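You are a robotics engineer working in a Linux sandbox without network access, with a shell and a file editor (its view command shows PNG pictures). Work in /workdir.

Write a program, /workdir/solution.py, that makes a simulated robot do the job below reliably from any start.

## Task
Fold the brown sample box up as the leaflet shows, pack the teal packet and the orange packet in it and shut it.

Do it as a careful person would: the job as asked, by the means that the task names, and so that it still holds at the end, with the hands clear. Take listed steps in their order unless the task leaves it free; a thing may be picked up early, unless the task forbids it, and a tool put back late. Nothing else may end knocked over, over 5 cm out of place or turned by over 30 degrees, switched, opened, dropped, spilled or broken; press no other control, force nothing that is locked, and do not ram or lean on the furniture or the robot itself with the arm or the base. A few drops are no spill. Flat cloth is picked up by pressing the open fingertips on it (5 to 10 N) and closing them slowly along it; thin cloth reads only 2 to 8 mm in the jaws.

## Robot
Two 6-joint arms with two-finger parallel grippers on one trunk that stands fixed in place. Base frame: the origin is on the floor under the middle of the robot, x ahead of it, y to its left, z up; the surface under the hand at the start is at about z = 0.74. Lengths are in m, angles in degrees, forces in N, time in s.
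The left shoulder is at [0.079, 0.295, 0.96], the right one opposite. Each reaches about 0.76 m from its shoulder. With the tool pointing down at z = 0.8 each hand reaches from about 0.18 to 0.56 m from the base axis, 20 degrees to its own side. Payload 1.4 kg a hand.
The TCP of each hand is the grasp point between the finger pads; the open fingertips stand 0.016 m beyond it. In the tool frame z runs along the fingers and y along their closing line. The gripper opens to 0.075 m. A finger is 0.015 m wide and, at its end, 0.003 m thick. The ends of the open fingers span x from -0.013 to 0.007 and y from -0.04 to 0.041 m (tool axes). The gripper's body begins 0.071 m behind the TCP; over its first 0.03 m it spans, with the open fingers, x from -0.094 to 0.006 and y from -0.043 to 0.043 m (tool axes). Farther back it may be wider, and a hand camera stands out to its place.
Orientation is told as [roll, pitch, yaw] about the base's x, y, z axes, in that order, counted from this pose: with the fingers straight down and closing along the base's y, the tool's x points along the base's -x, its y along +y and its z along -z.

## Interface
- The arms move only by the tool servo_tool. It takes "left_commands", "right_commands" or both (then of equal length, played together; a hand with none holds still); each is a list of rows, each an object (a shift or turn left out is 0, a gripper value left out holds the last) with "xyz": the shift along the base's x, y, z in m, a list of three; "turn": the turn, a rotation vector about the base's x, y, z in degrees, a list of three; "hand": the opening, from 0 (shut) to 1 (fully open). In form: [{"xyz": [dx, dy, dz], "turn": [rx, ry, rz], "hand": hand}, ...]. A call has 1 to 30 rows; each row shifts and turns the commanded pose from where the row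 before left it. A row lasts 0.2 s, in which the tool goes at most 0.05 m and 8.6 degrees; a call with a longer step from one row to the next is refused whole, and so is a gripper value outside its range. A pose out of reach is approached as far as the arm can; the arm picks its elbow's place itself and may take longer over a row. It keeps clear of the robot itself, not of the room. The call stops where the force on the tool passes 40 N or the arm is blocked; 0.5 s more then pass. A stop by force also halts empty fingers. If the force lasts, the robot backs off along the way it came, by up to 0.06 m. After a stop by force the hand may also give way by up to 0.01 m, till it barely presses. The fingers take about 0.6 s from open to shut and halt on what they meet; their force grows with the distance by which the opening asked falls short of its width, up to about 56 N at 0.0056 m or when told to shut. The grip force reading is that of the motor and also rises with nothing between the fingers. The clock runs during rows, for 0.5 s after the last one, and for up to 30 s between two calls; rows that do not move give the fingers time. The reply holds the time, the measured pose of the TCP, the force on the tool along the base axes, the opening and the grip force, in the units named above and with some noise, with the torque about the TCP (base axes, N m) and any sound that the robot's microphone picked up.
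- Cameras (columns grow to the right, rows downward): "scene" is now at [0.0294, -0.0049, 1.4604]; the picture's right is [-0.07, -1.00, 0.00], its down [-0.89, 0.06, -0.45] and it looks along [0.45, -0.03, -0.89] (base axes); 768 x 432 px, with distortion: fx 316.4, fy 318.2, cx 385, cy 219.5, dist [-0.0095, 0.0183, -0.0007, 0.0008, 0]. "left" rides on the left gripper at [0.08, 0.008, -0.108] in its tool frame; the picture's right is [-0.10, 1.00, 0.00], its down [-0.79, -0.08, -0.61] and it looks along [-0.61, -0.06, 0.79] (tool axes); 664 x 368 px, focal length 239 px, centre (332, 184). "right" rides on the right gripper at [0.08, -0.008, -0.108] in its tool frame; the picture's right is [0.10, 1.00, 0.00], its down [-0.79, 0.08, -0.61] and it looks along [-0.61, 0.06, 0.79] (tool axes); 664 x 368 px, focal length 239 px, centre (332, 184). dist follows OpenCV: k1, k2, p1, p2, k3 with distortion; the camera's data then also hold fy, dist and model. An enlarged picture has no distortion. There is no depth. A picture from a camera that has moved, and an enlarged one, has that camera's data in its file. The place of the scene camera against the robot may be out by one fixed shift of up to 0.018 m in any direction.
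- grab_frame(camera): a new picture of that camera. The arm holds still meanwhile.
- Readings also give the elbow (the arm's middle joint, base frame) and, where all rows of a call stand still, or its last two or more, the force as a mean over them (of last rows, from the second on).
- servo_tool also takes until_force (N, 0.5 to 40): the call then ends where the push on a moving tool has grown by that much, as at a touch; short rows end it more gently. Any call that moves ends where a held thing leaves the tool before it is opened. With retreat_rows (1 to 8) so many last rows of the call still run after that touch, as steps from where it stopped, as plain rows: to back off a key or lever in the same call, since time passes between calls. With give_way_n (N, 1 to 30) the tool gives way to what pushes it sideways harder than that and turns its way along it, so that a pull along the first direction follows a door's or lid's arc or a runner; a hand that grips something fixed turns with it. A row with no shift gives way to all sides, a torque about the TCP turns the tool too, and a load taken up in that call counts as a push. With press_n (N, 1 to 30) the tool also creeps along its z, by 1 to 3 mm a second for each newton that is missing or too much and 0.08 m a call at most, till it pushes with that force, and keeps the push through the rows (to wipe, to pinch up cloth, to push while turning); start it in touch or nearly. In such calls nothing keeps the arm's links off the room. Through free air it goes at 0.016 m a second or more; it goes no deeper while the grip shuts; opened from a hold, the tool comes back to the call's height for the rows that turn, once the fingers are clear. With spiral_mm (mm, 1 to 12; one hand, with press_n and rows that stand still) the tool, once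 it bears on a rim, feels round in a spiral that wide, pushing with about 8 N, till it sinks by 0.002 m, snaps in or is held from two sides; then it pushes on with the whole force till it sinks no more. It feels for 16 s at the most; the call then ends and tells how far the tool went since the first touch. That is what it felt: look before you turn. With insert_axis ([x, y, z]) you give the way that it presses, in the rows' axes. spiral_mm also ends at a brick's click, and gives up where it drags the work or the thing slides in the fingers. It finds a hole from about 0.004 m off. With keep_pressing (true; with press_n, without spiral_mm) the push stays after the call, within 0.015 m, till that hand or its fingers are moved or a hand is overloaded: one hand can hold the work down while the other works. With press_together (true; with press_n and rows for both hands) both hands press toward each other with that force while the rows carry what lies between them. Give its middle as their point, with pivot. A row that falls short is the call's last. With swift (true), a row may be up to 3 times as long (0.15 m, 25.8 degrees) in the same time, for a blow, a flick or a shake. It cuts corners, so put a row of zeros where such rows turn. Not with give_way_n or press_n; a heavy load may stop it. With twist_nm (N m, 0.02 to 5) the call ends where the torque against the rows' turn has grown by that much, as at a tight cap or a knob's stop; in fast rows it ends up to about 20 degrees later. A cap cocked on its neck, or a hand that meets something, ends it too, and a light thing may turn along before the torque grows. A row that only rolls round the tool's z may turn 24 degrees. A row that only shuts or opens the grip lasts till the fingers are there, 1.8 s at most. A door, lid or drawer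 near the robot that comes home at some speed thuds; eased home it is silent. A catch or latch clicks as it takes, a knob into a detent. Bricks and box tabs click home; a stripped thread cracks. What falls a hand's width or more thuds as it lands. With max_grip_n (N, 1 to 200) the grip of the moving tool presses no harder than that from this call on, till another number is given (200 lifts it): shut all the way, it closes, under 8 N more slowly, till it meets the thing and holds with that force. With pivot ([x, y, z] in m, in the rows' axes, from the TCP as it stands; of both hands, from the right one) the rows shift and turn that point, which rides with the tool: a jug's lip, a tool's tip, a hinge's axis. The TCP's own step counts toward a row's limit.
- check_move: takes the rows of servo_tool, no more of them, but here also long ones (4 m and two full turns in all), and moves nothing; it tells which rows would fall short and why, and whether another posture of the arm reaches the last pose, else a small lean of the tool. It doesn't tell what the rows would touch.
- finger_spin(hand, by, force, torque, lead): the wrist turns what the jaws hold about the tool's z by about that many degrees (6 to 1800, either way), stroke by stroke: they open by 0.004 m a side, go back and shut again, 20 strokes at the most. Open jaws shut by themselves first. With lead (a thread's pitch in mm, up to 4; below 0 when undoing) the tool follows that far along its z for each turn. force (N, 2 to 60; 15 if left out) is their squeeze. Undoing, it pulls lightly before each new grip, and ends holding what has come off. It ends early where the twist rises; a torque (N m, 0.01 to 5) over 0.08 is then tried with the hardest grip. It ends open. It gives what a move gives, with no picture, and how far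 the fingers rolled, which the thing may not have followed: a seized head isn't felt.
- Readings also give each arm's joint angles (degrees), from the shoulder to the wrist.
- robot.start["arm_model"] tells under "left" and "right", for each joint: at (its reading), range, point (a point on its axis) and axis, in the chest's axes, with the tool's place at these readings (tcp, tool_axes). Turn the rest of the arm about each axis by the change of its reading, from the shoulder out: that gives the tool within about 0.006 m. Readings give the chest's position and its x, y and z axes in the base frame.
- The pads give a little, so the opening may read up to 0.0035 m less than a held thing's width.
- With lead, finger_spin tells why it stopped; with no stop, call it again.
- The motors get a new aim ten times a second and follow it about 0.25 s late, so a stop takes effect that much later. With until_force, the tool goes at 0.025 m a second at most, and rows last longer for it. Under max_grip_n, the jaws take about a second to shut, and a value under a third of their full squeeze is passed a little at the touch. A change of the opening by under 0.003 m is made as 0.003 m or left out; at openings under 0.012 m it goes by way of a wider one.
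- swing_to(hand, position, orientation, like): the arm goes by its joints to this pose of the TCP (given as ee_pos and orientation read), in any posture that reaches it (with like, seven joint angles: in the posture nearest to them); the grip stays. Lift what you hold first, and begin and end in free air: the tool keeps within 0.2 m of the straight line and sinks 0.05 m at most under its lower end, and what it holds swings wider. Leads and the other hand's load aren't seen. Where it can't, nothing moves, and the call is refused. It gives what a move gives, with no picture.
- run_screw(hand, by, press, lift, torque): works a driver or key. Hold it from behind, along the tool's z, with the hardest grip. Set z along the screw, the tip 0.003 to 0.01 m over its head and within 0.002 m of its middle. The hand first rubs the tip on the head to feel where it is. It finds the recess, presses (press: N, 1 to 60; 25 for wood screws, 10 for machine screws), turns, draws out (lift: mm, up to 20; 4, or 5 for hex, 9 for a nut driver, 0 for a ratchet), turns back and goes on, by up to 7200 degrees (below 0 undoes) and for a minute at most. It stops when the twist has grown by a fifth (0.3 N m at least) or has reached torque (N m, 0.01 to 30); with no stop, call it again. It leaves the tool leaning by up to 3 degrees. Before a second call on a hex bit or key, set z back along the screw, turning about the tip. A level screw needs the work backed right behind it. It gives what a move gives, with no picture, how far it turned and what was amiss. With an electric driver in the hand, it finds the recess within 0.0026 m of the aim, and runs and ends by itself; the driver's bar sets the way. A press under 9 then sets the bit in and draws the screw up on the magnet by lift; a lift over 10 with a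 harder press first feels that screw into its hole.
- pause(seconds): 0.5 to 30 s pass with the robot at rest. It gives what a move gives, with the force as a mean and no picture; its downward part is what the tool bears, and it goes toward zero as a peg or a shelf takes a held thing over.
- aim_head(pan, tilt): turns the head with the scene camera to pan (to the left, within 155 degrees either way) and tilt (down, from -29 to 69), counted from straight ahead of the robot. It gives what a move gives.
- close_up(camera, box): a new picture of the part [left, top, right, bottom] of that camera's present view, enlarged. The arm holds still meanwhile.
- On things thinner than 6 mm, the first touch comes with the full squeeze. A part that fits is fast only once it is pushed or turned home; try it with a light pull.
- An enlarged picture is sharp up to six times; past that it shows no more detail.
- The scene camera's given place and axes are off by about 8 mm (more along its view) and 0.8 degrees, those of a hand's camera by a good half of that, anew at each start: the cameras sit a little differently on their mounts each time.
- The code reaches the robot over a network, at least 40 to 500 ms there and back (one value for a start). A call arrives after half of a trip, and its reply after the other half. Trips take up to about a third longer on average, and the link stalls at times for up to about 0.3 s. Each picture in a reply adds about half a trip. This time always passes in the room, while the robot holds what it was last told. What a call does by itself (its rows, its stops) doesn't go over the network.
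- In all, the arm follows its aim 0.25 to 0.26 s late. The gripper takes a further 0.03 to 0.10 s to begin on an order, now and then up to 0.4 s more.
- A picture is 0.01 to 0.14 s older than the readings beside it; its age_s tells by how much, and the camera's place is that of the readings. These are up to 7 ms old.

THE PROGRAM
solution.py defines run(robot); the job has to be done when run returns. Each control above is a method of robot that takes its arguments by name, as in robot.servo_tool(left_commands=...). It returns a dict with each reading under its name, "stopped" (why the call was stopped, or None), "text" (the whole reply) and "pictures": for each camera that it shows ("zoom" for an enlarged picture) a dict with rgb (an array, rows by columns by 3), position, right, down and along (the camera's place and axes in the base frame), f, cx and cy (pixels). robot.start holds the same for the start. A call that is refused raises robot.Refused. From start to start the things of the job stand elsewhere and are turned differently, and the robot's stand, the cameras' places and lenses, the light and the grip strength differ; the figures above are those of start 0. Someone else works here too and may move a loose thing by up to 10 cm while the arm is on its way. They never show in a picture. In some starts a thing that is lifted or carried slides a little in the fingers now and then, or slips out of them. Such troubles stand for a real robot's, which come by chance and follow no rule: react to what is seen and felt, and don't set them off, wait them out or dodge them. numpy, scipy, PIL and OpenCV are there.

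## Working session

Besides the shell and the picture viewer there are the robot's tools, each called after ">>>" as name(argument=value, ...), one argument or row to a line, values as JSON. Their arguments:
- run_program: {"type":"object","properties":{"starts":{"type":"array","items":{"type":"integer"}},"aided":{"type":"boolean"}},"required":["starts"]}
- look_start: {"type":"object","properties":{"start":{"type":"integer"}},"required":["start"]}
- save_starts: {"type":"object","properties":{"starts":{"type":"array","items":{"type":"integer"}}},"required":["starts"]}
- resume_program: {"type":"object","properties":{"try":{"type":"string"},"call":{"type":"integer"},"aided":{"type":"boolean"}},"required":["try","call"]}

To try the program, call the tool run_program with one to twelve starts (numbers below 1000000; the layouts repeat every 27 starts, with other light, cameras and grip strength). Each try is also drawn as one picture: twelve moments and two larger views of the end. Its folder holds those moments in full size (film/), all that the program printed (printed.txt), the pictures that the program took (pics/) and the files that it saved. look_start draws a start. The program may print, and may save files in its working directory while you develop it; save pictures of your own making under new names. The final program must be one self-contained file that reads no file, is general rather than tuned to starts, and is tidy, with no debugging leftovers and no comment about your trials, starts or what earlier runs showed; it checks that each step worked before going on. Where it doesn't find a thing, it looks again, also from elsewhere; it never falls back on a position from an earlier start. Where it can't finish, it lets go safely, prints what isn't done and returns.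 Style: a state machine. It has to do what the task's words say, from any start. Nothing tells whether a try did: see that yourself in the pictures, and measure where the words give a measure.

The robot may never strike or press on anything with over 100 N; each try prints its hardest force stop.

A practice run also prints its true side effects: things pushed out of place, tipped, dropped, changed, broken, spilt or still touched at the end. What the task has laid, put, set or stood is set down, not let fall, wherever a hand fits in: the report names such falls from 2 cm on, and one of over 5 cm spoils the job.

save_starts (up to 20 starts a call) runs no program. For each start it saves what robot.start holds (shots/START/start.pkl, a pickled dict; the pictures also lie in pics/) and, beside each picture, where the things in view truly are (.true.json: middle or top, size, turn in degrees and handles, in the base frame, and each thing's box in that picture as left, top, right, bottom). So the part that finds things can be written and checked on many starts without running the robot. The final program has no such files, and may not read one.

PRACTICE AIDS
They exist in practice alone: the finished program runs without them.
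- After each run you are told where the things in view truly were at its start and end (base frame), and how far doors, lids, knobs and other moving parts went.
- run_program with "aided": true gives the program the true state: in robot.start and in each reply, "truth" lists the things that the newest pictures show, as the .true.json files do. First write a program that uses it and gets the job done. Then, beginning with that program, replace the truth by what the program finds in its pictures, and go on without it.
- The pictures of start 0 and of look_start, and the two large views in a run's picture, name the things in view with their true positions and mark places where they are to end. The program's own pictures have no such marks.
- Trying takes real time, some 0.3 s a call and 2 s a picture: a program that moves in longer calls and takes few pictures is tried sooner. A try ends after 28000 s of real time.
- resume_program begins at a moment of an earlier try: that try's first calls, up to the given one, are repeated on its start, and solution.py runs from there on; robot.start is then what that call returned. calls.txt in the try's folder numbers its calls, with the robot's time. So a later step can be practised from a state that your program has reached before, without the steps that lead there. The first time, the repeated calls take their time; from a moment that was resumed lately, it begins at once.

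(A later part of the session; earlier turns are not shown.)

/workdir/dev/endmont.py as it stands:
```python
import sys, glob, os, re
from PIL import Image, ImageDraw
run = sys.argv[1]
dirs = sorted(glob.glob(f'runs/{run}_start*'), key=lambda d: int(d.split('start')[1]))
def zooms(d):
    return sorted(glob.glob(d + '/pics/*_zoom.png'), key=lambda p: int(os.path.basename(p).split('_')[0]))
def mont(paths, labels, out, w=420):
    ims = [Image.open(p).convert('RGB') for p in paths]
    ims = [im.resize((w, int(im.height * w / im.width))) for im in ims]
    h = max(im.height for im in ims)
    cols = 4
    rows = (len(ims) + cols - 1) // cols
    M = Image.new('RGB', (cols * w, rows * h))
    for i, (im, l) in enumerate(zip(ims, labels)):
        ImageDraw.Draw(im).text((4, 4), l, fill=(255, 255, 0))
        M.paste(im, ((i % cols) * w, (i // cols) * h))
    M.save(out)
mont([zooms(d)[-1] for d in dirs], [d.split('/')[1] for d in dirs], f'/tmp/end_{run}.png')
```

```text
truly, at the end (base frame, m): brown sample box middle [0.385, -0.075, 0.741], turned -31.0 degrees; blue shorts middle [0.444, 0.531, 0.773], its own corners (two of the hem, then the upper outer ends) [[0.398, 0.541, 0.741], [0.407, 0.412, 0.741], [0.512, 0.412, 0.746], [0.537, 0.561, 0.742]], the middle of its top edge [0.464, 0.455, 0.741], 18% lying open; spool of white cord middle [0.4, 0.26, 0.763], turned 180.0 degrees; brown sample box wall top middle [0.355, -0.125, 0.79], turned to 79.7 degrees (shut 90.0, open 0.0); brown sample box front wall middle [0.353, -0.128, 0.766], turned to 89.5 degrees (shut 90.0, open 0.0); brown sample box inner wall middle [0.357, -0.122, 0.767], turned to 99.4 degrees (shut 90.0, open 0.0); brown sample box lid flap middle [0.359, -0.118, 0.766], turned to 85.4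 degrees (shut 90.0, open 0.0)
truly, parts that move: brown sample box lid flap turns from 90 (shut) to 0 (open) degrees: 0 at the start, 0 to 119.5 on the way, 85.4 at the end; brown sample box right lid wing turns from 90 (shut) to 0 (open) degrees: 0 at the start, 0 to 172 on the way, 102.7 at the end; brown sample box lid turns from 90 (shut) to 0 (open) degrees: -0 at the start, -2.6 to 94.4 on the way, 94.4 at the end; brown sample box right back ear turns from 90 (shut) to 0 (open) degrees: 0 at the start, -13.6 to 152.6 on the way, 89.5 at the end; brown sample box left lid wing turns from 90 (shut) to 0 (open) degrees: 0 at the start, 0 to 172 on the way, 98.5 at the end; brown sample box back wall turns from 90 (shut) to 0 (open) degrees: -0 at the start, -4 to 90.5 on the way, 87.5 at the end; brown sample box left back ear turns from 90 (shut) to 0 (open) degrees: 0 at the start, -42.4 to 151.7 on the way, 89.4 at the end; brown sample box right side turns from 90 (shut) to 0 (open) degrees: -0 at the start, -0 to 142.8 on the way, 90.9 at the end

start 186: the program ran to its end; ended at 2202 s after 1015 calls; force stops 0; side effects: none; picture: runs/108_start186/film.png
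truly, at the start (base frame, m): brown sample box middle [0.365, 0.042, 0.741], turned -79.0 degrees; teal packet middle [0.256, 0.217, 0.749], turned -74.0 degrees; brown sample box inside top [0.366, 0.042, 0.743], turned -79.0 degrees; orange packet middle [0.462, 0.268, 0.749], turned 176.0 degrees; brown sample box front wall middle [0.28, 0.026, 0.741], turned to -0.0 degrees (shut 90.0, open 0.0); brown sample box wall top middle [0.253, 0.021, 0.741], turned to -0.0 degrees (shut 90.0, open 0.0); brown sample box inner wall middle [0.227, 0.016, 0.741], turned to 0.0 degrees (shut 90.0, open 0.0); spool of white cord middle [0.4, 0.36, 0.763], turned 180.0 degrees; brown sample box right front ear middle [0.297, -0.068, 0.741], turned to -0.0 degrees (shut 90.0, open 0.0); brown sample box left front ear middle [0.261, 0.119, 0.741], turned to -0.0 degrees (shut 90.0, open 0.0); brown sample box right side middle [0.383, -0.052, 0.741], turned to -0.0 degrees (shut 90.0, open 0.0); brown sample box left side middle [0.347, 0.136, 0.741], turned to -0.0 degrees (shut 90.0, open 0.0); brown sample box back wall middle [0.449, 0.058, 0.741], turned to -0.0 degrees (shut 90.0, open 0.0); brown sample box left back ear middle [0.43, 0.152, 0.741], turned to 0.0 degrees (shut 90.0, open 0.0); brown sample box right back ear middle [0.466, -0.036, 0.741], turned to 0.0 degrees (shut 90.0, open 0.0); brown sample box left lid wing middle [0.515, 0.157, 0.741], turned to 0.0 degrees (shut 90.0, open 0.0)
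truly, at the end (base frame, m): brown sample box middle [0.371, 0.027, 0.741], turned -30.0 degrees; spool of white cord middle [0.4, 0.36, 0.763], turned 180.0 degrees; blue shorts middle [0.444, 0.631, 0.773], its own corners (two of the hem, then the upper outer ends) [[0.399, 0.641, 0.741], [0.407, 0.512, 0.741], [0.512, 0.512, 0.746], [0.537, 0.661, 0.742]], the middle of its top edge [0.464, 0.555, 0.741], 18% lying open
truly, parts that move: brown sample box front wall turns from 90 (shut) to 0 (open) degrees: -0 at the start, -7.6 to 91 on the way, 89.5 at the end; brown sample box wall top turns from 90 (shut) to 0 (open) degrees: -0 at the start, -0.1 to 97.9 on the way, 79.6 at the end; brown sample box inner wall turns from 90 (shut) to 0 (open) degrees: 0 at the start, 0 to 108.4 on the way, 99.4 at the end; brown sample box right front ear turns from 90 (shut) to 0 (open) degrees: -0 at the start, -30.3 to 152.8 on the way, 89.6 at the end; brown sample box left front ear turns from 90 (shut) to 0 (open) degrees: -0 at the start, -8.5 to 152.2 on the way, 89.6 at the end; brown sample box right side turns from 90 (shut) to 0 (open) degrees: -0 at the start, -0 to 149.1 on the way, 90.2 at the end; brown sample box left side turns from 90 (shut) to 0 (open) degrees: -0 at the start, -0 to 140.5 on the way, 89.2 at the end; brown sample box back wall turns from 90 (shut) to 0 (open) degrees: -0 at the start, -1.1 to 90.5 on the way, 87.4 at the end
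raise_back: the carton has moved

start 188: the program ran to its end; ended at 2323 s after 1008 calls; force stops 0; side effects: none; picture: runs/108_start188/film.png
truly, at the start (base frame, m): brown sample box middle [0.472, -0.08, 0.741], turned 84.0 degrees; teal packet middle [0.3, 0.198, 0.749], turned 8.0 degrees; brown sample box inside top [0.471, -0.08, 0.743], turned 84.0 degrees; orange packet middle [0.539, 0.164, 0.749], turned -137.0 degrees; brown sample box left back ear middle [0.377, -0.166, 0.741], turned to 0.0 degrees (shut 90.0, open 0.0); brown sample box left lid wing middle [0.295, -0.146, 0.741], turned to 0.0 degrees (shut 90.0, open 0.0); blue shorts middle [0.494, 0.58, 0.773], its own corners (two of the hem, then the upper outer ends) [[0.449, 0.591, 0.741], [0.457, 0.462, 0.741], [0.562, 0.462, 0.746], [0.587, 0.611, 0.742]], the middle of its top edge [0.514, 0.505, 0.741], 18% lying open; spool of white cord middle [0.45, 0.31, 0.763], turned 180.0 degrees; brown sample box left side middle [0.462, -0.175, 0.741], turned to -0.0 degrees (shut 90.0, open 0.0); brown sample box left front ear middle [0.549, -0.185, 0.741], turned to -0.0 degrees (shut 90.0, open 0.0); brown sample box lid middle [0.307, -0.062, 0.741], turned to -0.0 degrees (shut 90.0, open 0.0); brown sample box back wall middle [0.387, -0.071, 0.741], turned to -0.0 degrees (shut 90.0, open 0.0); brown sample box lid flap middle [0.232, -0.054, 0.741], turned to 0.0 degrees (shut 90.0, open 0.0)
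truly, at the end (base frame, m): brown sample box middle [0.381, -0.047, 0.741], turned -34.0 degrees; brown sample box inside top [0.382, -0.045, 0.743], turned -34.0 degrees; blue shorts middle [0.494, 0.58, 0.773], its own corners (two of the hem, then the upper outer ends) [[0.449, 0.591, 0.741], [0.457, 0.462, 0.741], [0.562, 0.462, 0.746], [0.587, 0.611, 0.742]], the middle of its top edge [0.514, 0.505, 0.741], 18% lying open; spool of white cord middle [0.45, 0.31, 0.763], turned 180.0 degrees
truly, parts that move: brown sample box left back ear turns from 90 (shut) to 0 (open) degrees: 0 at the start, -45.5 to 157.4 on the way, 89.5 at the end; brown sample box left lid wing turns from 90 (shut) to 0 (open) degrees: 0 at the start, 0 to 172 on the way, 99 at the end; brown sample box left side turns from 90 (shut) to 0 (open) degrees: -0 at the start, -0 to 152.6 on the way, 90.4 at the end; brown sample box left front ear turns from 90 (shut) to 0 (open) degrees: -0 at the start, -45 to 154.5 on the way, 89.6 at the end; brown sample box lid turns from 90 (shut) to 0 (open) degrees: -0 at the start, -0.3 to 94.9 on the way, 94.8 at the end; brown sample box back wall turns from 90 (shut) to 0 (open) degrees: -0 at the start, -9.2 to 90.5 on the way, 87.6 at the end; brown sample box lid flap turns from 90 (shut) to 0 (open) degrees: 0 at the start, 0 to 118.3 on the way, 84.9 at the end; brown sample box right side turns from 90 (shut) to 0 (open) degrees: -0 at the start, -0 to 142.8 on the way, 90.1 at the end
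square_wing: a move led out of reach
```

```bash
cd /workdir && python3 dev/endmont.py 108 && python3 dev/packmont.py 108; ls /tmp/end_108.png /tmp/pack_108.png
```

```text
/tmp/end_108.png
/tmp/pack_108.png
```

View /tmp/end_108.png

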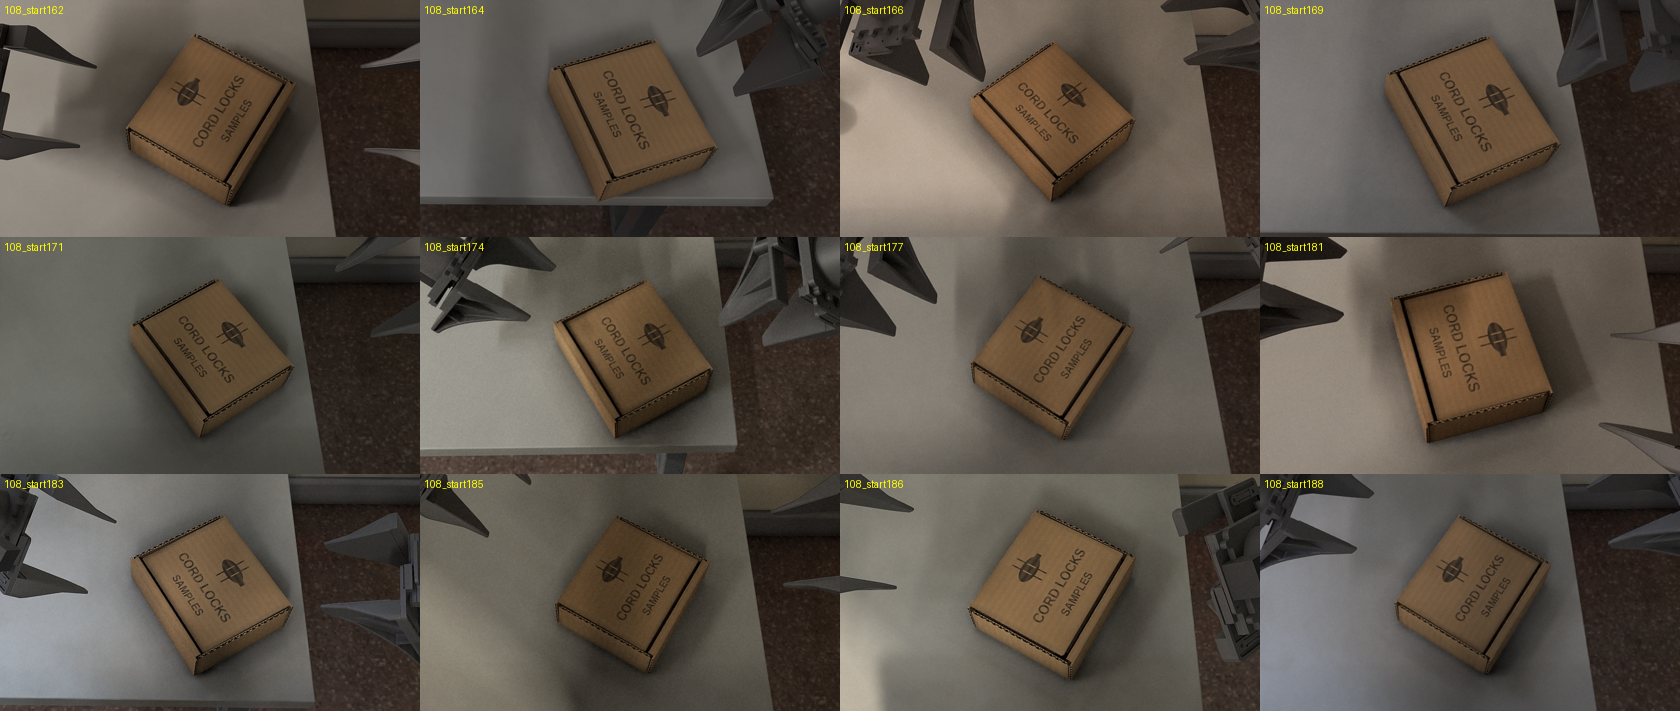

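View /tmp/pack_108.png

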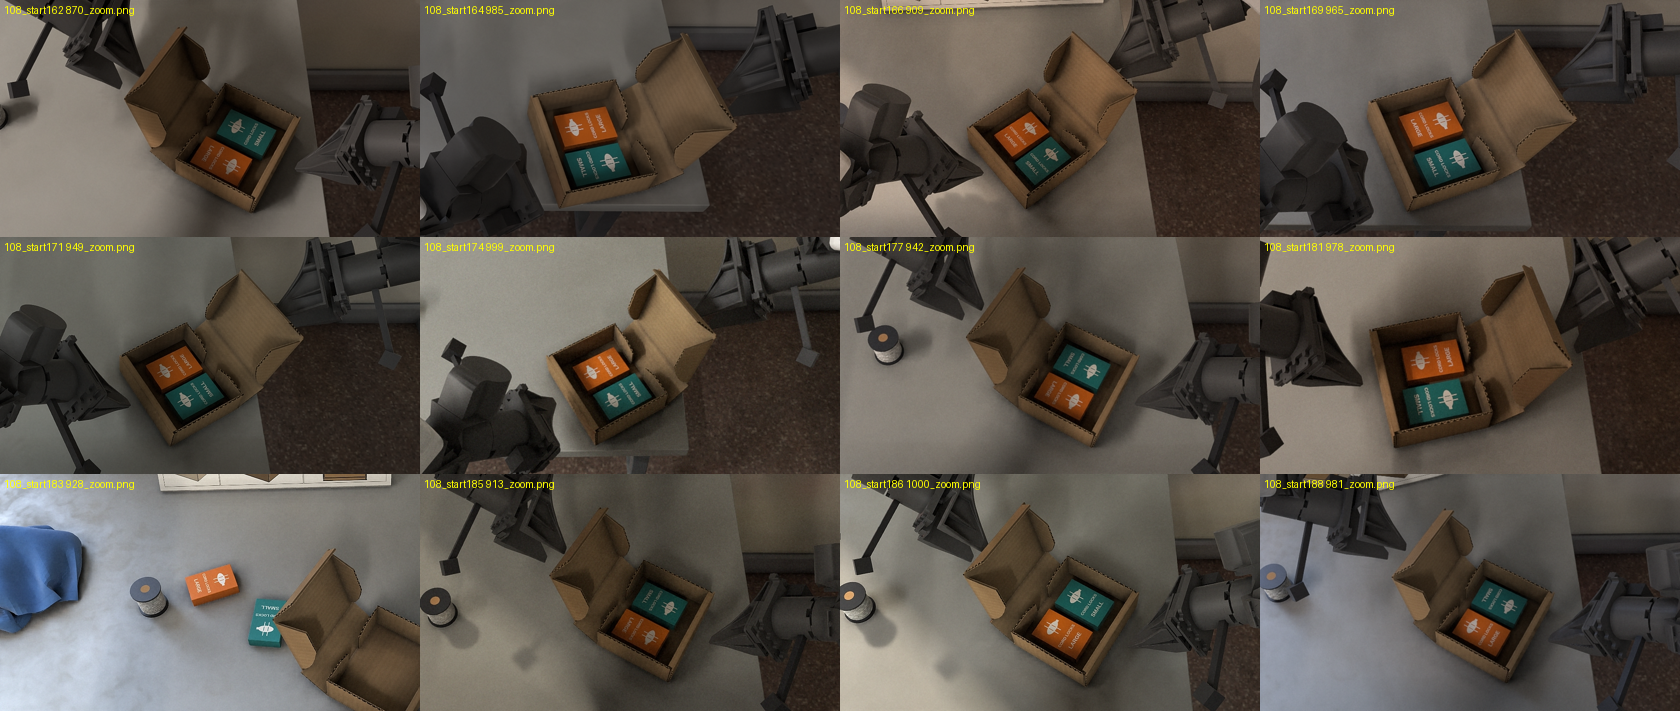

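```bash
cd /workdir && ls runs/108_start183/pics | grep zoom.png | tr '\n' ' '; cat dev/zm.py; grep -n -i "click\|heard" runs/108_start183/calls.txt | head; python3 dev/zm.py 108_start183 925 1045 zoom 420
```

```text
005_zoom.png 006_zoom.png 007_zoom.png 060_zoom.png 063_zoom.png 074_zoom.png 080_zoom.png 1000_zoom.png 1003_zoom.png 100_zoom.png 1021_zoom.png 1035_zoom.png 1041_zoom.png 1045_zoom.png 105_zoom.png 1068_zoom.png 1073_zoom.png 1081_zoom.png 1086_zoom.png 1095_zoom.png 1101_zoom.png 1106_zoom.png 1116_zoom.png 1122_zoom.png 117_zoom.png 121_zoom.png 140_zoom.png 144_zoom.png 149_zoom.png 173_zoom.png 178_zoom.png 187_zoom.png 193_zoom.png 213_zoom.png 219_zoom.png 236_zoom.png 245_zoom.png 263_zoom.png 269_zoom.png 278_zoom.png 289_zoom.png 309_zoom.png 318_zoom.png 334_zoom.png 341_zoom.png 350_zoom.png 356_zoom.png 369_zoom.png 375_zoom.png 390_zoom.png 397_zoom.png 459_zoom.png 462_zoom.png 466_zoom.png 478_zoom.png 483_zoom.png 529_zoom.png 532_zoom.png 536_zoom.png 548_zoom.png 554_zoom.png 599_zoom.png 612_zoom.png 617_zoom.png 630_zoom.png 636_zoom.png 650_zoom.png 655_zoom.png 671_zoom.png 676_zoom.png 688_zoom.png 693_zoom.png 711_zoom.png 719_zoom.png 747_zoom.png 756_zoom.png 782_zoom.png 787_zoom.png 804_zoom.png 809_zoom.png 820_zoom.png 825_zoom.png 842_zoom.png 848_zoom.png 860_zoom.png 866_zoom.png 881_zoom.png 888_zoom.png 891_zoom.png 916_zoom.png 917_zoom.png 920_zoom.png 925_zoom.png 928_zoom.png 939_zoom.png 942_zoom.png 945_zoom.png 959_zoom.png 979_zoom.png 995_zoom.png """zm.py RUNDIR lo hi [kind] [w] -> /tmp/zm.png"""
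import glob, os, sys
from PIL import Image, ImageDraw
d=glob.glob('runs/'+sys.argv[1]+'*')[0]; lo,hi=int(sys.argv[2]),int(sys.argv[3]); kind=sys.argv[4] if len(sys.argv)>4 else 'zoom'
w=int(sys.argv[5]) if len(sys.argv)>5 else 400
ims=[]
for p in sorted(glob.glob(f'{d}/pics/*.png'), key=lambda p:(int(os.path.basename(p).split('_')[0]),p)):
    n=int(os.path.basename(p).split('_')[0])
    if lo<=n<=hi and any(k in os.path.basename(p) for k in kind.split(',')):
        im=Image.open(p).convert('RGB'); im=im.resize((w,int(im.height*w/im.width)))
        ImageDraw.Draw(im).text((4,4),os.path.basename(p),fill=(255,255,0)); ims.append(im)
h=max(i.height for i in ims); c=1600//w
M=Image.new('RGB',(c*w,((len(ims)+c-1)//c)*h))
for i,im in enumerate(ims): M.paste(im,((i%c)*w,(i//c)*h))
M.save('/tmp/zm.png')
```

View /tmp/zm.png

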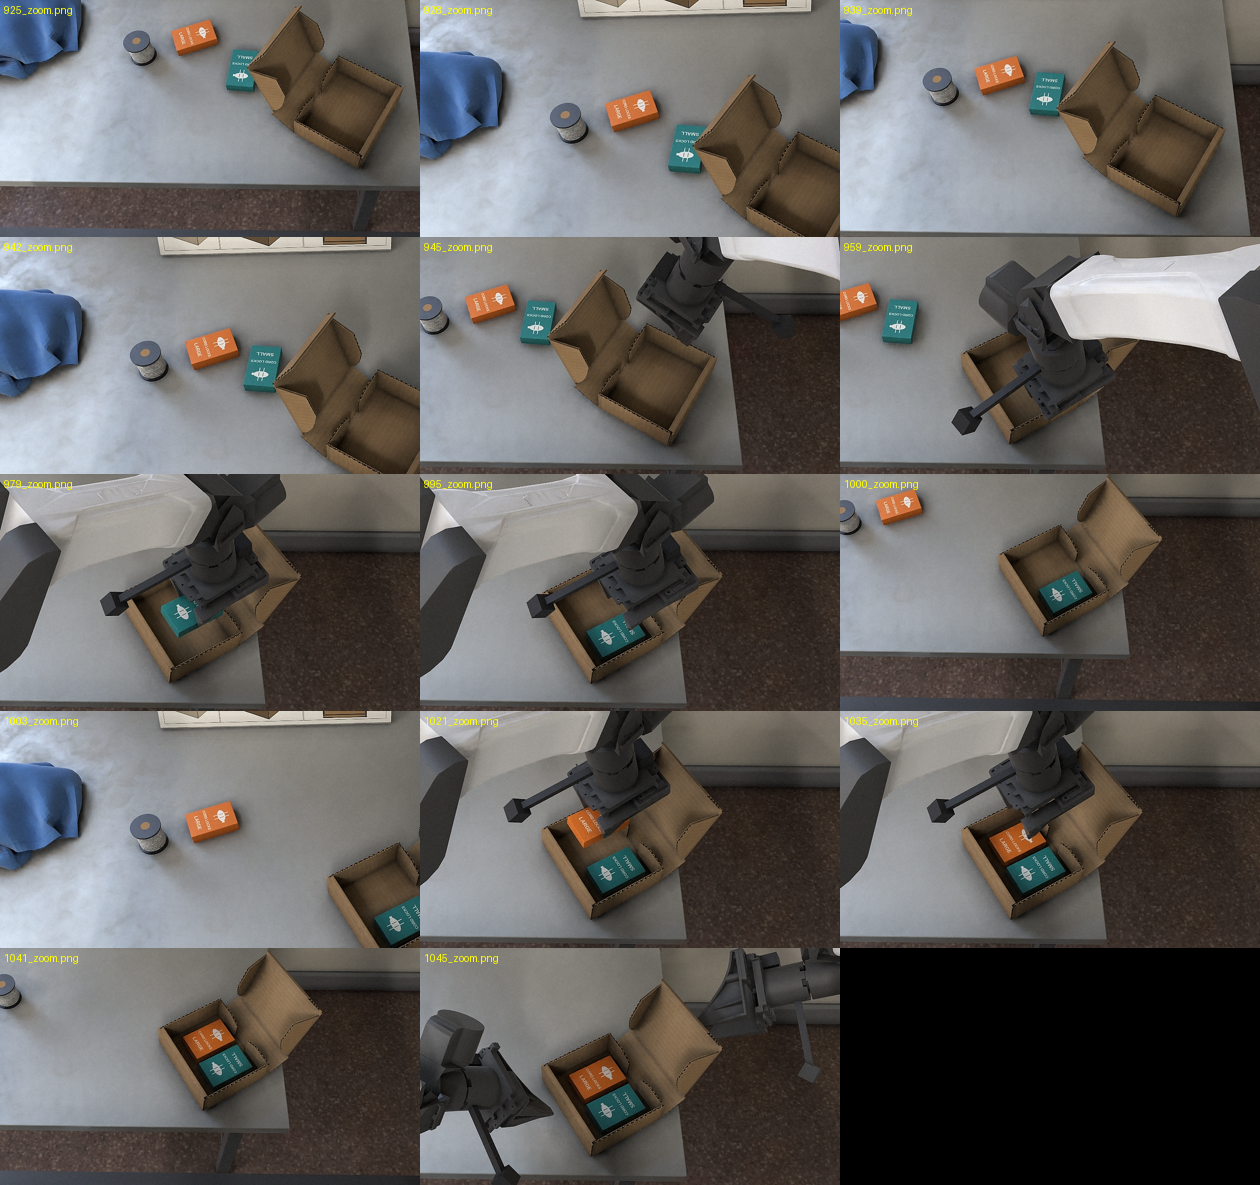

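```bash
cd /workdir && sed -i 's/sorted(glob.glob(\(.*\)zoom.png.))/&/' dev/packmont.py; cat dev/packmont.py; python3 dev/zm.py 108_start183 385 600 zoom 400; sed -n '375,445p' runs/108_start183/calls.txt | cut -c1-170 | grep -v "grab_frame\|close_up" | tail -32
```

```text
import sys, glob, os
import numpy as np, cv2
from PIL import Image, ImageDraw
run = sys.argv[1]
dirs = sorted(glob.glob(f'runs/{run}_start*'), key=lambda d: int(d.split('start')[1]))
def zooms(d):
    return sorted(glob.glob(d + '/pics/*_zoom.png'), key=lambda p: int(os.path.basename(p).split('_')[0]))
def counts(p):
    im = np.array(Image.open(p).convert('RGB'))
    hsv = cv2.cvtColor(cv2.GaussianBlur(im, (5, 5), 0), cv2.COLOR_RGB2HSV).astype(int)
    h, s, v = hsv[..., 0], hsv[..., 1], hsv[..., 2]
    teal = ((h > 75) & (h < 98) & (s > 110) & (v > 20)).sum()
    orange = ((h > 3) & (h < 16) & (s > 215) & (v > 60)).sum()
    return teal, orange
out = []
for d in dirs:
    zs = zooms(d)[-22:]
    cs = [counts(p) for p in zs]
    good = [i for i, c in enumerate(cs) if c[0] > 500 and c[1] > 300]
    i = good[-1] if good else 0
    out.append((zs[i], d.split('/')[1] + ' ' + os.path.basename(zs[i])))
w = 420
ims = [Image.open(p).convert('RGB') for p, _ in out]
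ims = [im.resize((w, int(im.height * w / im.width))) for im in ims]
h = max(im.height for im in ims)
M = Image.new('RGB', (4 * w, ((len(ims) + 3) // 4) * h))
for i, (im, (_, l)) in enumerate(zip(ims, out)):
    ImageDraw.Draw(im).text((4, 4), l, fill=(255, 255, 0))
    M.paste(im, ((i % 4) * w, (i // 4) * h))
M.save(f'/tmp/pack_{run}.png')
400 905.5 s servo_tool
401 907.1 s pause
402 908.8 s servo_tool
403 910.0 s servo_tool
404 911.4 s servo_tool
405 912.6 s servo_tool
406 914.8 s servo_tool
407 915.8 s servo_tool
408 917.5 s servo_tool
409 924.2 s servo_tool
410 928.3 s servo_tool
411 929.1 s swing_to
412 929.9 s swing_to
415 939.1 s servo_tool
416 942.6 s servo_tool
420 954.8 s servo_tool
424 956.7 s servo_tool
425 957.5 s servo_tool
426 958.3 s servo_tool
427 959.7 s servo_tool
428 960.6 s servo_tool
429 961.8 s servo_tool
430 962.8 s servo_tool
431 964.9 s servo_tool
432 966.4 s servo_tool
436 974.5 s servo_tool
437 978.3 s servo_tool
441 980.0 s servo_tool
442 980.9 s servo_tool
443 981.7 s servo_tool
444 984.5 s servo_tool
445 985.3 s servo_tool
```

View /tmp/zm.png

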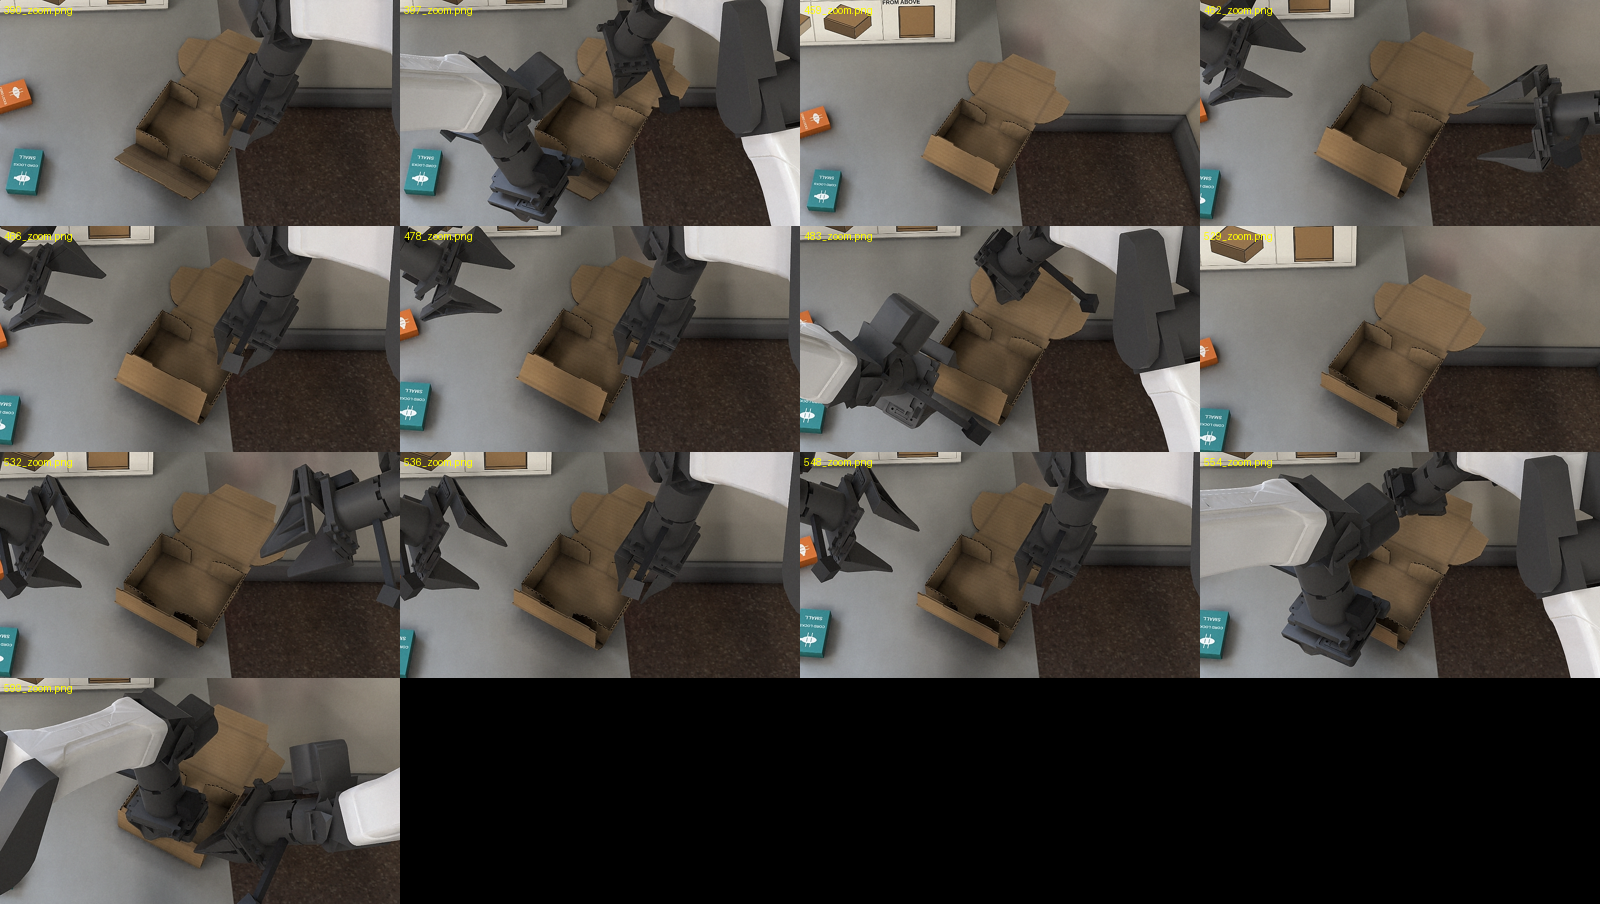

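```bash
cd /workdir && cmp solution.py solution_v9.py
```

```text
(no output)
```

>>> run_program(
  starts=[163,165,167,168,170,172,173,175,176,178,179,180],
)

```text
start 163: the program ran to its end; ended at 2230 s after 1023 calls; force stops 0; side effects: none; picture: runs/109_start163/film.png
truly, at the start (base frame, m): brown sample box middle [0.345, -0.058, 0.741], turned -70.0 degrees; teal packet middle [0.31, 0.196, 0.749], turned 116.0 degrees; brown sample box inside top [0.346, -0.057, 0.743], turned -70.0 degrees; orange packet middle [0.488, 0.175, 0.749], turned -108.0 degrees; spool of white cord middle [0.4, 0.26, 0.763], turned 180.0 degrees; brown sample box front wall middle [0.264, -0.087, 0.741], turned to -0.0 degrees (shut 90.0, open 0.0); brown sample box wall top middle [0.238, -0.096, 0.741], turned to -0.0 degrees (shut 90.0, open 0.0); brown sample box inner wall middle [0.213, -0.105, 0.741], turned to 0.0 degrees (shut 90.0, open 0.0); brown sample box left front ear middle [0.23, 0.002, 0.741], turned to -0.0 degrees (shut 90.0, open 0.0); brown sample box left side middle [0.312, 0.032, 0.741], turned to -0.0 degrees (shut 90.0, open 0.0); brown sample box right front ear middle [0.295, -0.177, 0.741], turned to -0.0 degrees (shut 90.0, open 0.0); brown sample box right side middle [0.377, -0.148, 0.741], turned to -0.0 degrees (shut 90.0, open 0.0); brown sample box back wall middle [0.425, -0.028, 0.741], turned to -0.0 degrees (shut 90.0, open 0.0); brown sample box left back ear middle [0.392, 0.061, 0.741], turned to 0.0 degrees (shut 90.0, open 0.0); brown sample box right back ear middle [0.457, -0.118, 0.741], turned to 0.0 degrees (shut 90.0, open 0.0); brown sample box left lid wing middle [0.475, 0.079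, 0.741], turned to 0.0 degrees (shut 90.0, open 0.0)
truly, at the end (base frame, m): brown sample box middle [0.369, -0.032, 0.741], turned -159.0 degrees; blue shorts middle [0.444, 0.531, 0.773], its own corners (two of the hem, then the upper outer ends) [[0.398, 0.541, 0.741], [0.407, 0.412, 0.741], [0.512, 0.412, 0.746], [0.537, 0.561, 0.742]], the middle of its top edge [0.464, 0.455, 0.741], 18% lying open; spool of white cord middle [0.4, 0.26, 0.763], turned 180.0 degrees
truly, parts that move: brown sample box front wall turns from 90 (shut) to 0 (open) degrees: -0 at the start, -10.4 to 90.6 on the way, 89.5 at the end; brown sample box wall top turns from 90 (shut) to 0 (open) degrees: -0 at the start, -0.1 to 97.9 on the way, 80.8 at the end; brown sample box inner wall turns from 90 (shut) to 0 (open) degrees: 0 at the start, 0 to 109.2 on the way, 98.2 at the end; brown sample box left front ear turns from 90 (shut) to 0 (open) degrees: -0 at the start, -19.3 to 150.9 on the way, 89.6 at the end; brown sample box left side turns from 90 (shut) to 0 (open) degrees: -0 at the start, -0 to 144.9 on the way, 89.1 at the end; brown sample box right front ear turns from 90 (shut) to 0 (open) degrees: -0 at the start, -39.4 to 150.9 on the way, 89.6 at the end; brown sample box right side turns from 90 (shut) to 0 (open) degrees: -0 at the start, -0 to 151.2 on the way, 91.3 at the end; brown sample box back wall turns from 90 (shut) to 0 (open) degrees: -0 at the start, -0.8 to 90.5 on the way, 87.4 at the end
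second_side: there is no way to pinch the side-
second_side: there is no way to pinch the side-

start 165: the program ran to its end; ended at 1743 s after 882 calls; force stops 0; side effects: none; picture: runs/109_start165/film.png
truly, at the start (base frame, m): brown sample box middle [0.485, -0.128, 0.741], turned -106.0 degrees; teal packet middle [0.51, 0.064, 0.749], turned 50.0 degrees; brown sample box inside top [0.487, -0.128, 0.743], turned -106.0 degrees; orange packet middle [0.336, 0.138, 0.749], turned 67.0 degrees; blue shorts middle [0.544, 0.48, 0.773], its own corners (two of the hem, then the upper outer ends) [[0.498, 0.491, 0.741], [0.507, 0.362, 0.741], [0.612, 0.362, 0.746], [0.637, 0.511, 0.742]], the middle of its top edge [0.564, 0.405, 0.741], 18% lying open; brown sample box right front ear middle [0.375, -0.196, 0.741], turned to -0.0 degrees (shut 90.0, open 0.0); brown sample box inner wall middle [0.35, -0.089, 0.741], turned to 0.0 degrees (shut 90.0, open 0.0); brown sample box wall top middle [0.376, -0.097, 0.741], turned to -0.0 degrees (shut 90.0, open 0.0); brown sample box front wall middle [0.403, -0.104, 0.741], turned to -0.0 degrees (shut 90.0, open 0.0); brown sample box right side middle [0.459, -0.22, 0.741], turned to -0.0 degrees (shut 90.0, open 0.0); brown sample box left front ear middle [0.427, -0.012, 0.741], turned to -0.0 degrees (shut 90.0, open 0.0); brown sample box right back ear middle [0.541, -0.243, 0.741], turned to 0.0 degrees (shut 90.0, open 0.0); brown sample box left side middle [0.511, -0.036, 0.741], turned to -0.0 degrees (shut 90.0, open 0.0); spool of white cord middle [0.5, 0.21, 0.763], turned 180.0 degrees; brown sample box back wall middle [0.568, -0.151, 0.741], turned to -0.0 degrees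 (shut 90.0, open 0.0); brown sample box left back ear middle [0.593, -0.059, 0.741], turned to 0.0 degrees (shut 90.0, open 0.0)
truly, at the end (base frame, m): brown sample box middle [0.4, -0.148, 0.741], turned -165.0 degrees; brown sample box inside top [0.401, -0.15, 0.743], turned -165.0 degrees; blue shorts middle [0.544, 0.48, 0.773], its own corners (two of the hem, then the upper outer ends) [[0.498, 0.491, 0.741], [0.507, 0.362, 0.741], [0.612, 0.362, 0.746], [0.637, 0.511, 0.742]], the middle of its top edge [0.564, 0.405, 0.741], 18% lying open; brown sample box right back ear middle [0.373, -0.216, 0.765], turned to 89.5 degrees (shut 90.0, open 0.0); brown sample box back wall middle [0.417, -0.208, 0.766], turned to 87.4 degrees (shut 90.0, open 0.0); brown sample box right lid wing middle [0.339, -0.169, 0.773], turned to 97.7 degrees (shut 90.0, open 0.0); brown sample box right side middle [0.332, -0.167, 0.766], turned to 91.1 degrees (shut 90.0, open 0.0); brown sample box lid middle [0.402, -0.155, 0.79], turned to 92.0 degrees (shut 90.0, open 0.0); spool of white cord middle [0.5, 0.21, 0.763], turned 180.0 degrees
truly, parts that move: brown sample box right front ear turns from 90 (shut) to 0 (open) degrees: -0 at the start, -33.1 to 152 on the way, 89.6 at the end; brown sample box inner wall turns from 90 (shut) to 0 (open) degrees: 0 at the start, 0 to 109.1 on the way, 97.1 at the end; brown sample box wall top turns from 90 (shut) to 0 (open) degrees: -0 at the start, -0 to 97.6 on the way, 82 at the end; brown sample box front wall turns from 90 (shut) to 0 (open) degrees: -0 at the start, -8.2 to 90.7 on the way, 89.5 at the end; brown sample box right side turns from 90 (shut) to 0 (open) degrees: -0 at the start, -0 to 149.7 on the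 way, 91.1 at the end; brown sample box left front ear turns from 90 (shut) to 0 (open) degrees: -0 at the start, -14.4 to 150.7 on the way, 89.6 at the end; brown sample box right back ear turns from 90 (shut) to 0 (open) degrees: 0 at the start, -33.7 to 151.1 on the way, 89.5 at the end; brown sample box left side turns from 90 (shut) to 0 (open) degrees: -0 at the start, -0 to 143.3 on the way, 89.1 at the end

start 167: the program ran to its end; ended at 1931 s after 1012 calls; force stops 0; side effects: none; picture: runs/109_start167/film.png
truly, at the start (base frame, m): brown sample box middle [0.483, -0.129, 0.741], turned -102.0 degrees; teal packet middle [0.351, 0.112, 0.749], turned 103.0 degrees; brown sample box inside top [0.484, -0.13, 0.743], turned -102.0 degrees; orange packet middle [0.535, 0.099, 0.749], turned 63.0 degrees; brown sample box right front ear middle [0.377, -0.204, 0.741], turned to -0.0 degrees (shut 90.0, open 0.0); brown sample box right side middle [0.462, -0.223, 0.741], turned to -0.0 degrees (shut 90.0, open 0.0); brown sample box front wall middle [0.399, -0.111, 0.741], turned to -0.0 degrees (shut 90.0, open 0.0); brown sample box wall top middle [0.372, -0.105, 0.741], turned to -0.0 degrees (shut 90.0, open 0.0); brown sample box inner wall middle [0.346, -0.099, 0.741], turned to 0.0 degrees (shut 90.0, open 0.0); blue shorts middle [0.544, 0.48, 0.773], its own corners (two of the hem, then the upper outer ends) [[0.498, 0.491, 0.741], [0.507, 0.362, 0.741], [0.612, 0.362, 0.746], [0.637, 0.511, 0.742]], the middle of its top edge [0.564, 0.405, 0.741], 18% lying open; brown sample box right back ear middle [0.546, -0.241, 0.741], turned to 0.0 degrees (shut 90.0, open 0.0); brown sample box back wall middle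 [0.567, -0.148, 0.741], turned to -0.0 degrees (shut 90.0, open 0.0); brown sample box left front ear middle [0.418, -0.017, 0.741], turned to -0.0 degrees (shut 90.0, open 0.0); brown sample box left side middle [0.503, -0.036, 0.741], turned to -0.0 degrees (shut 90.0, open 0.0); brown sample box right lid wing middle [0.63, -0.248, 0.741], turned to 0.0 degrees (shut 90.0, open 0.0); brown sample box left back ear middle [0.586, -0.054, 0.741], turned to 0.0 degrees (shut 90.0, open 0.0)
truly, at the end (base frame, m): brown sample box middle [0.389, -0.118, 0.741], turned -35.0 degrees; blue shorts middle [0.544, 0.48, 0.773], its own corners (two of the hem, then the upper outer ends) [[0.498, 0.491, 0.741], [0.507, 0.362, 0.741], [0.612, 0.362, 0.746], [0.637, 0.511, 0.742]], the middle of its top edge [0.564, 0.405, 0.741], 18% lying open; brown sample box wall top middle [0.356, -0.166, 0.79], turned to 79.7 degrees (shut 90.0, open 0.0); brown sample box front wall middle [0.354, -0.169, 0.766], turned to 89.5 degrees (shut 90.0, open 0.0); brown sample box inner wall middle [0.358, -0.163, 0.767], turned to 99.4 degrees (shut 90.0, open 0.0); brown sample box lid flap middle [0.36, -0.159, 0.771], turned to 87.6 degrees (shut 90.0, open 0.0); brown sample box left front ear middle [0.321, -0.142, 0.766], turned to 89.6 degrees (shut 90.0, open 0.0); spool of white cord middle [0.5, 0.21, 0.763], turned 180.0 degrees; brown sample box right side middle [0.447, -0.158, 0.766], turned to 91.2 degrees (shut 90.0, open 0.0); brown sample box right lid wing middle [0.443, -0.15, 0.773], turned to 102.7 degrees (shut 90.0, open 0.0)
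truly, parts that move: brown sample box right front ear turns from 90 (shut) to 0 (open) degrees: -0 at the start, -32.8 to 152.8 on the way, 89.6 at the end; brown sample box right side turns from 90 (shut) to 0 (open) degrees: -0 at the start, -0 to 149.6 on the way, 91.2 at the end; brown sample box front wall turns from 90 (shut) to 0 (open) degrees: -0 at the start, -7.3 to 90.7 on the way, 89.5 at the end; brown sample box wall top turns from 90 (shut) to 0 (open) degrees: -0 at the start, -0.1 to 97.3 on the way, 79.7 at the end; brown sample box inner wall turns from 90 (shut) to 0 (open) degrees: 0 at the start, 0 to 109.2 on the way, 99.4 at the end; brown sample box right back ear turns from 90 (shut) to 0 (open) degrees: 0 at the start, -33.4 to 151.1 on the way, 89.6 at the end; brown sample box back wall turns from 90 (shut) to 0 (open) degrees: -0 at the start, -1.8 to 90.5 on the way, 87.4 at the end; brown sample box left front ear turns from 90 (shut) to 0 (open) degrees: -0 at the start, -14 to 150.4 on the way, 89.6 at the end
pack: the fingers did not close on the orange packet

start 168: the program ran to its end; ended at 1825 s after 930 calls; force stops 0; side effects: none; picture: runs/109_start168/film.png
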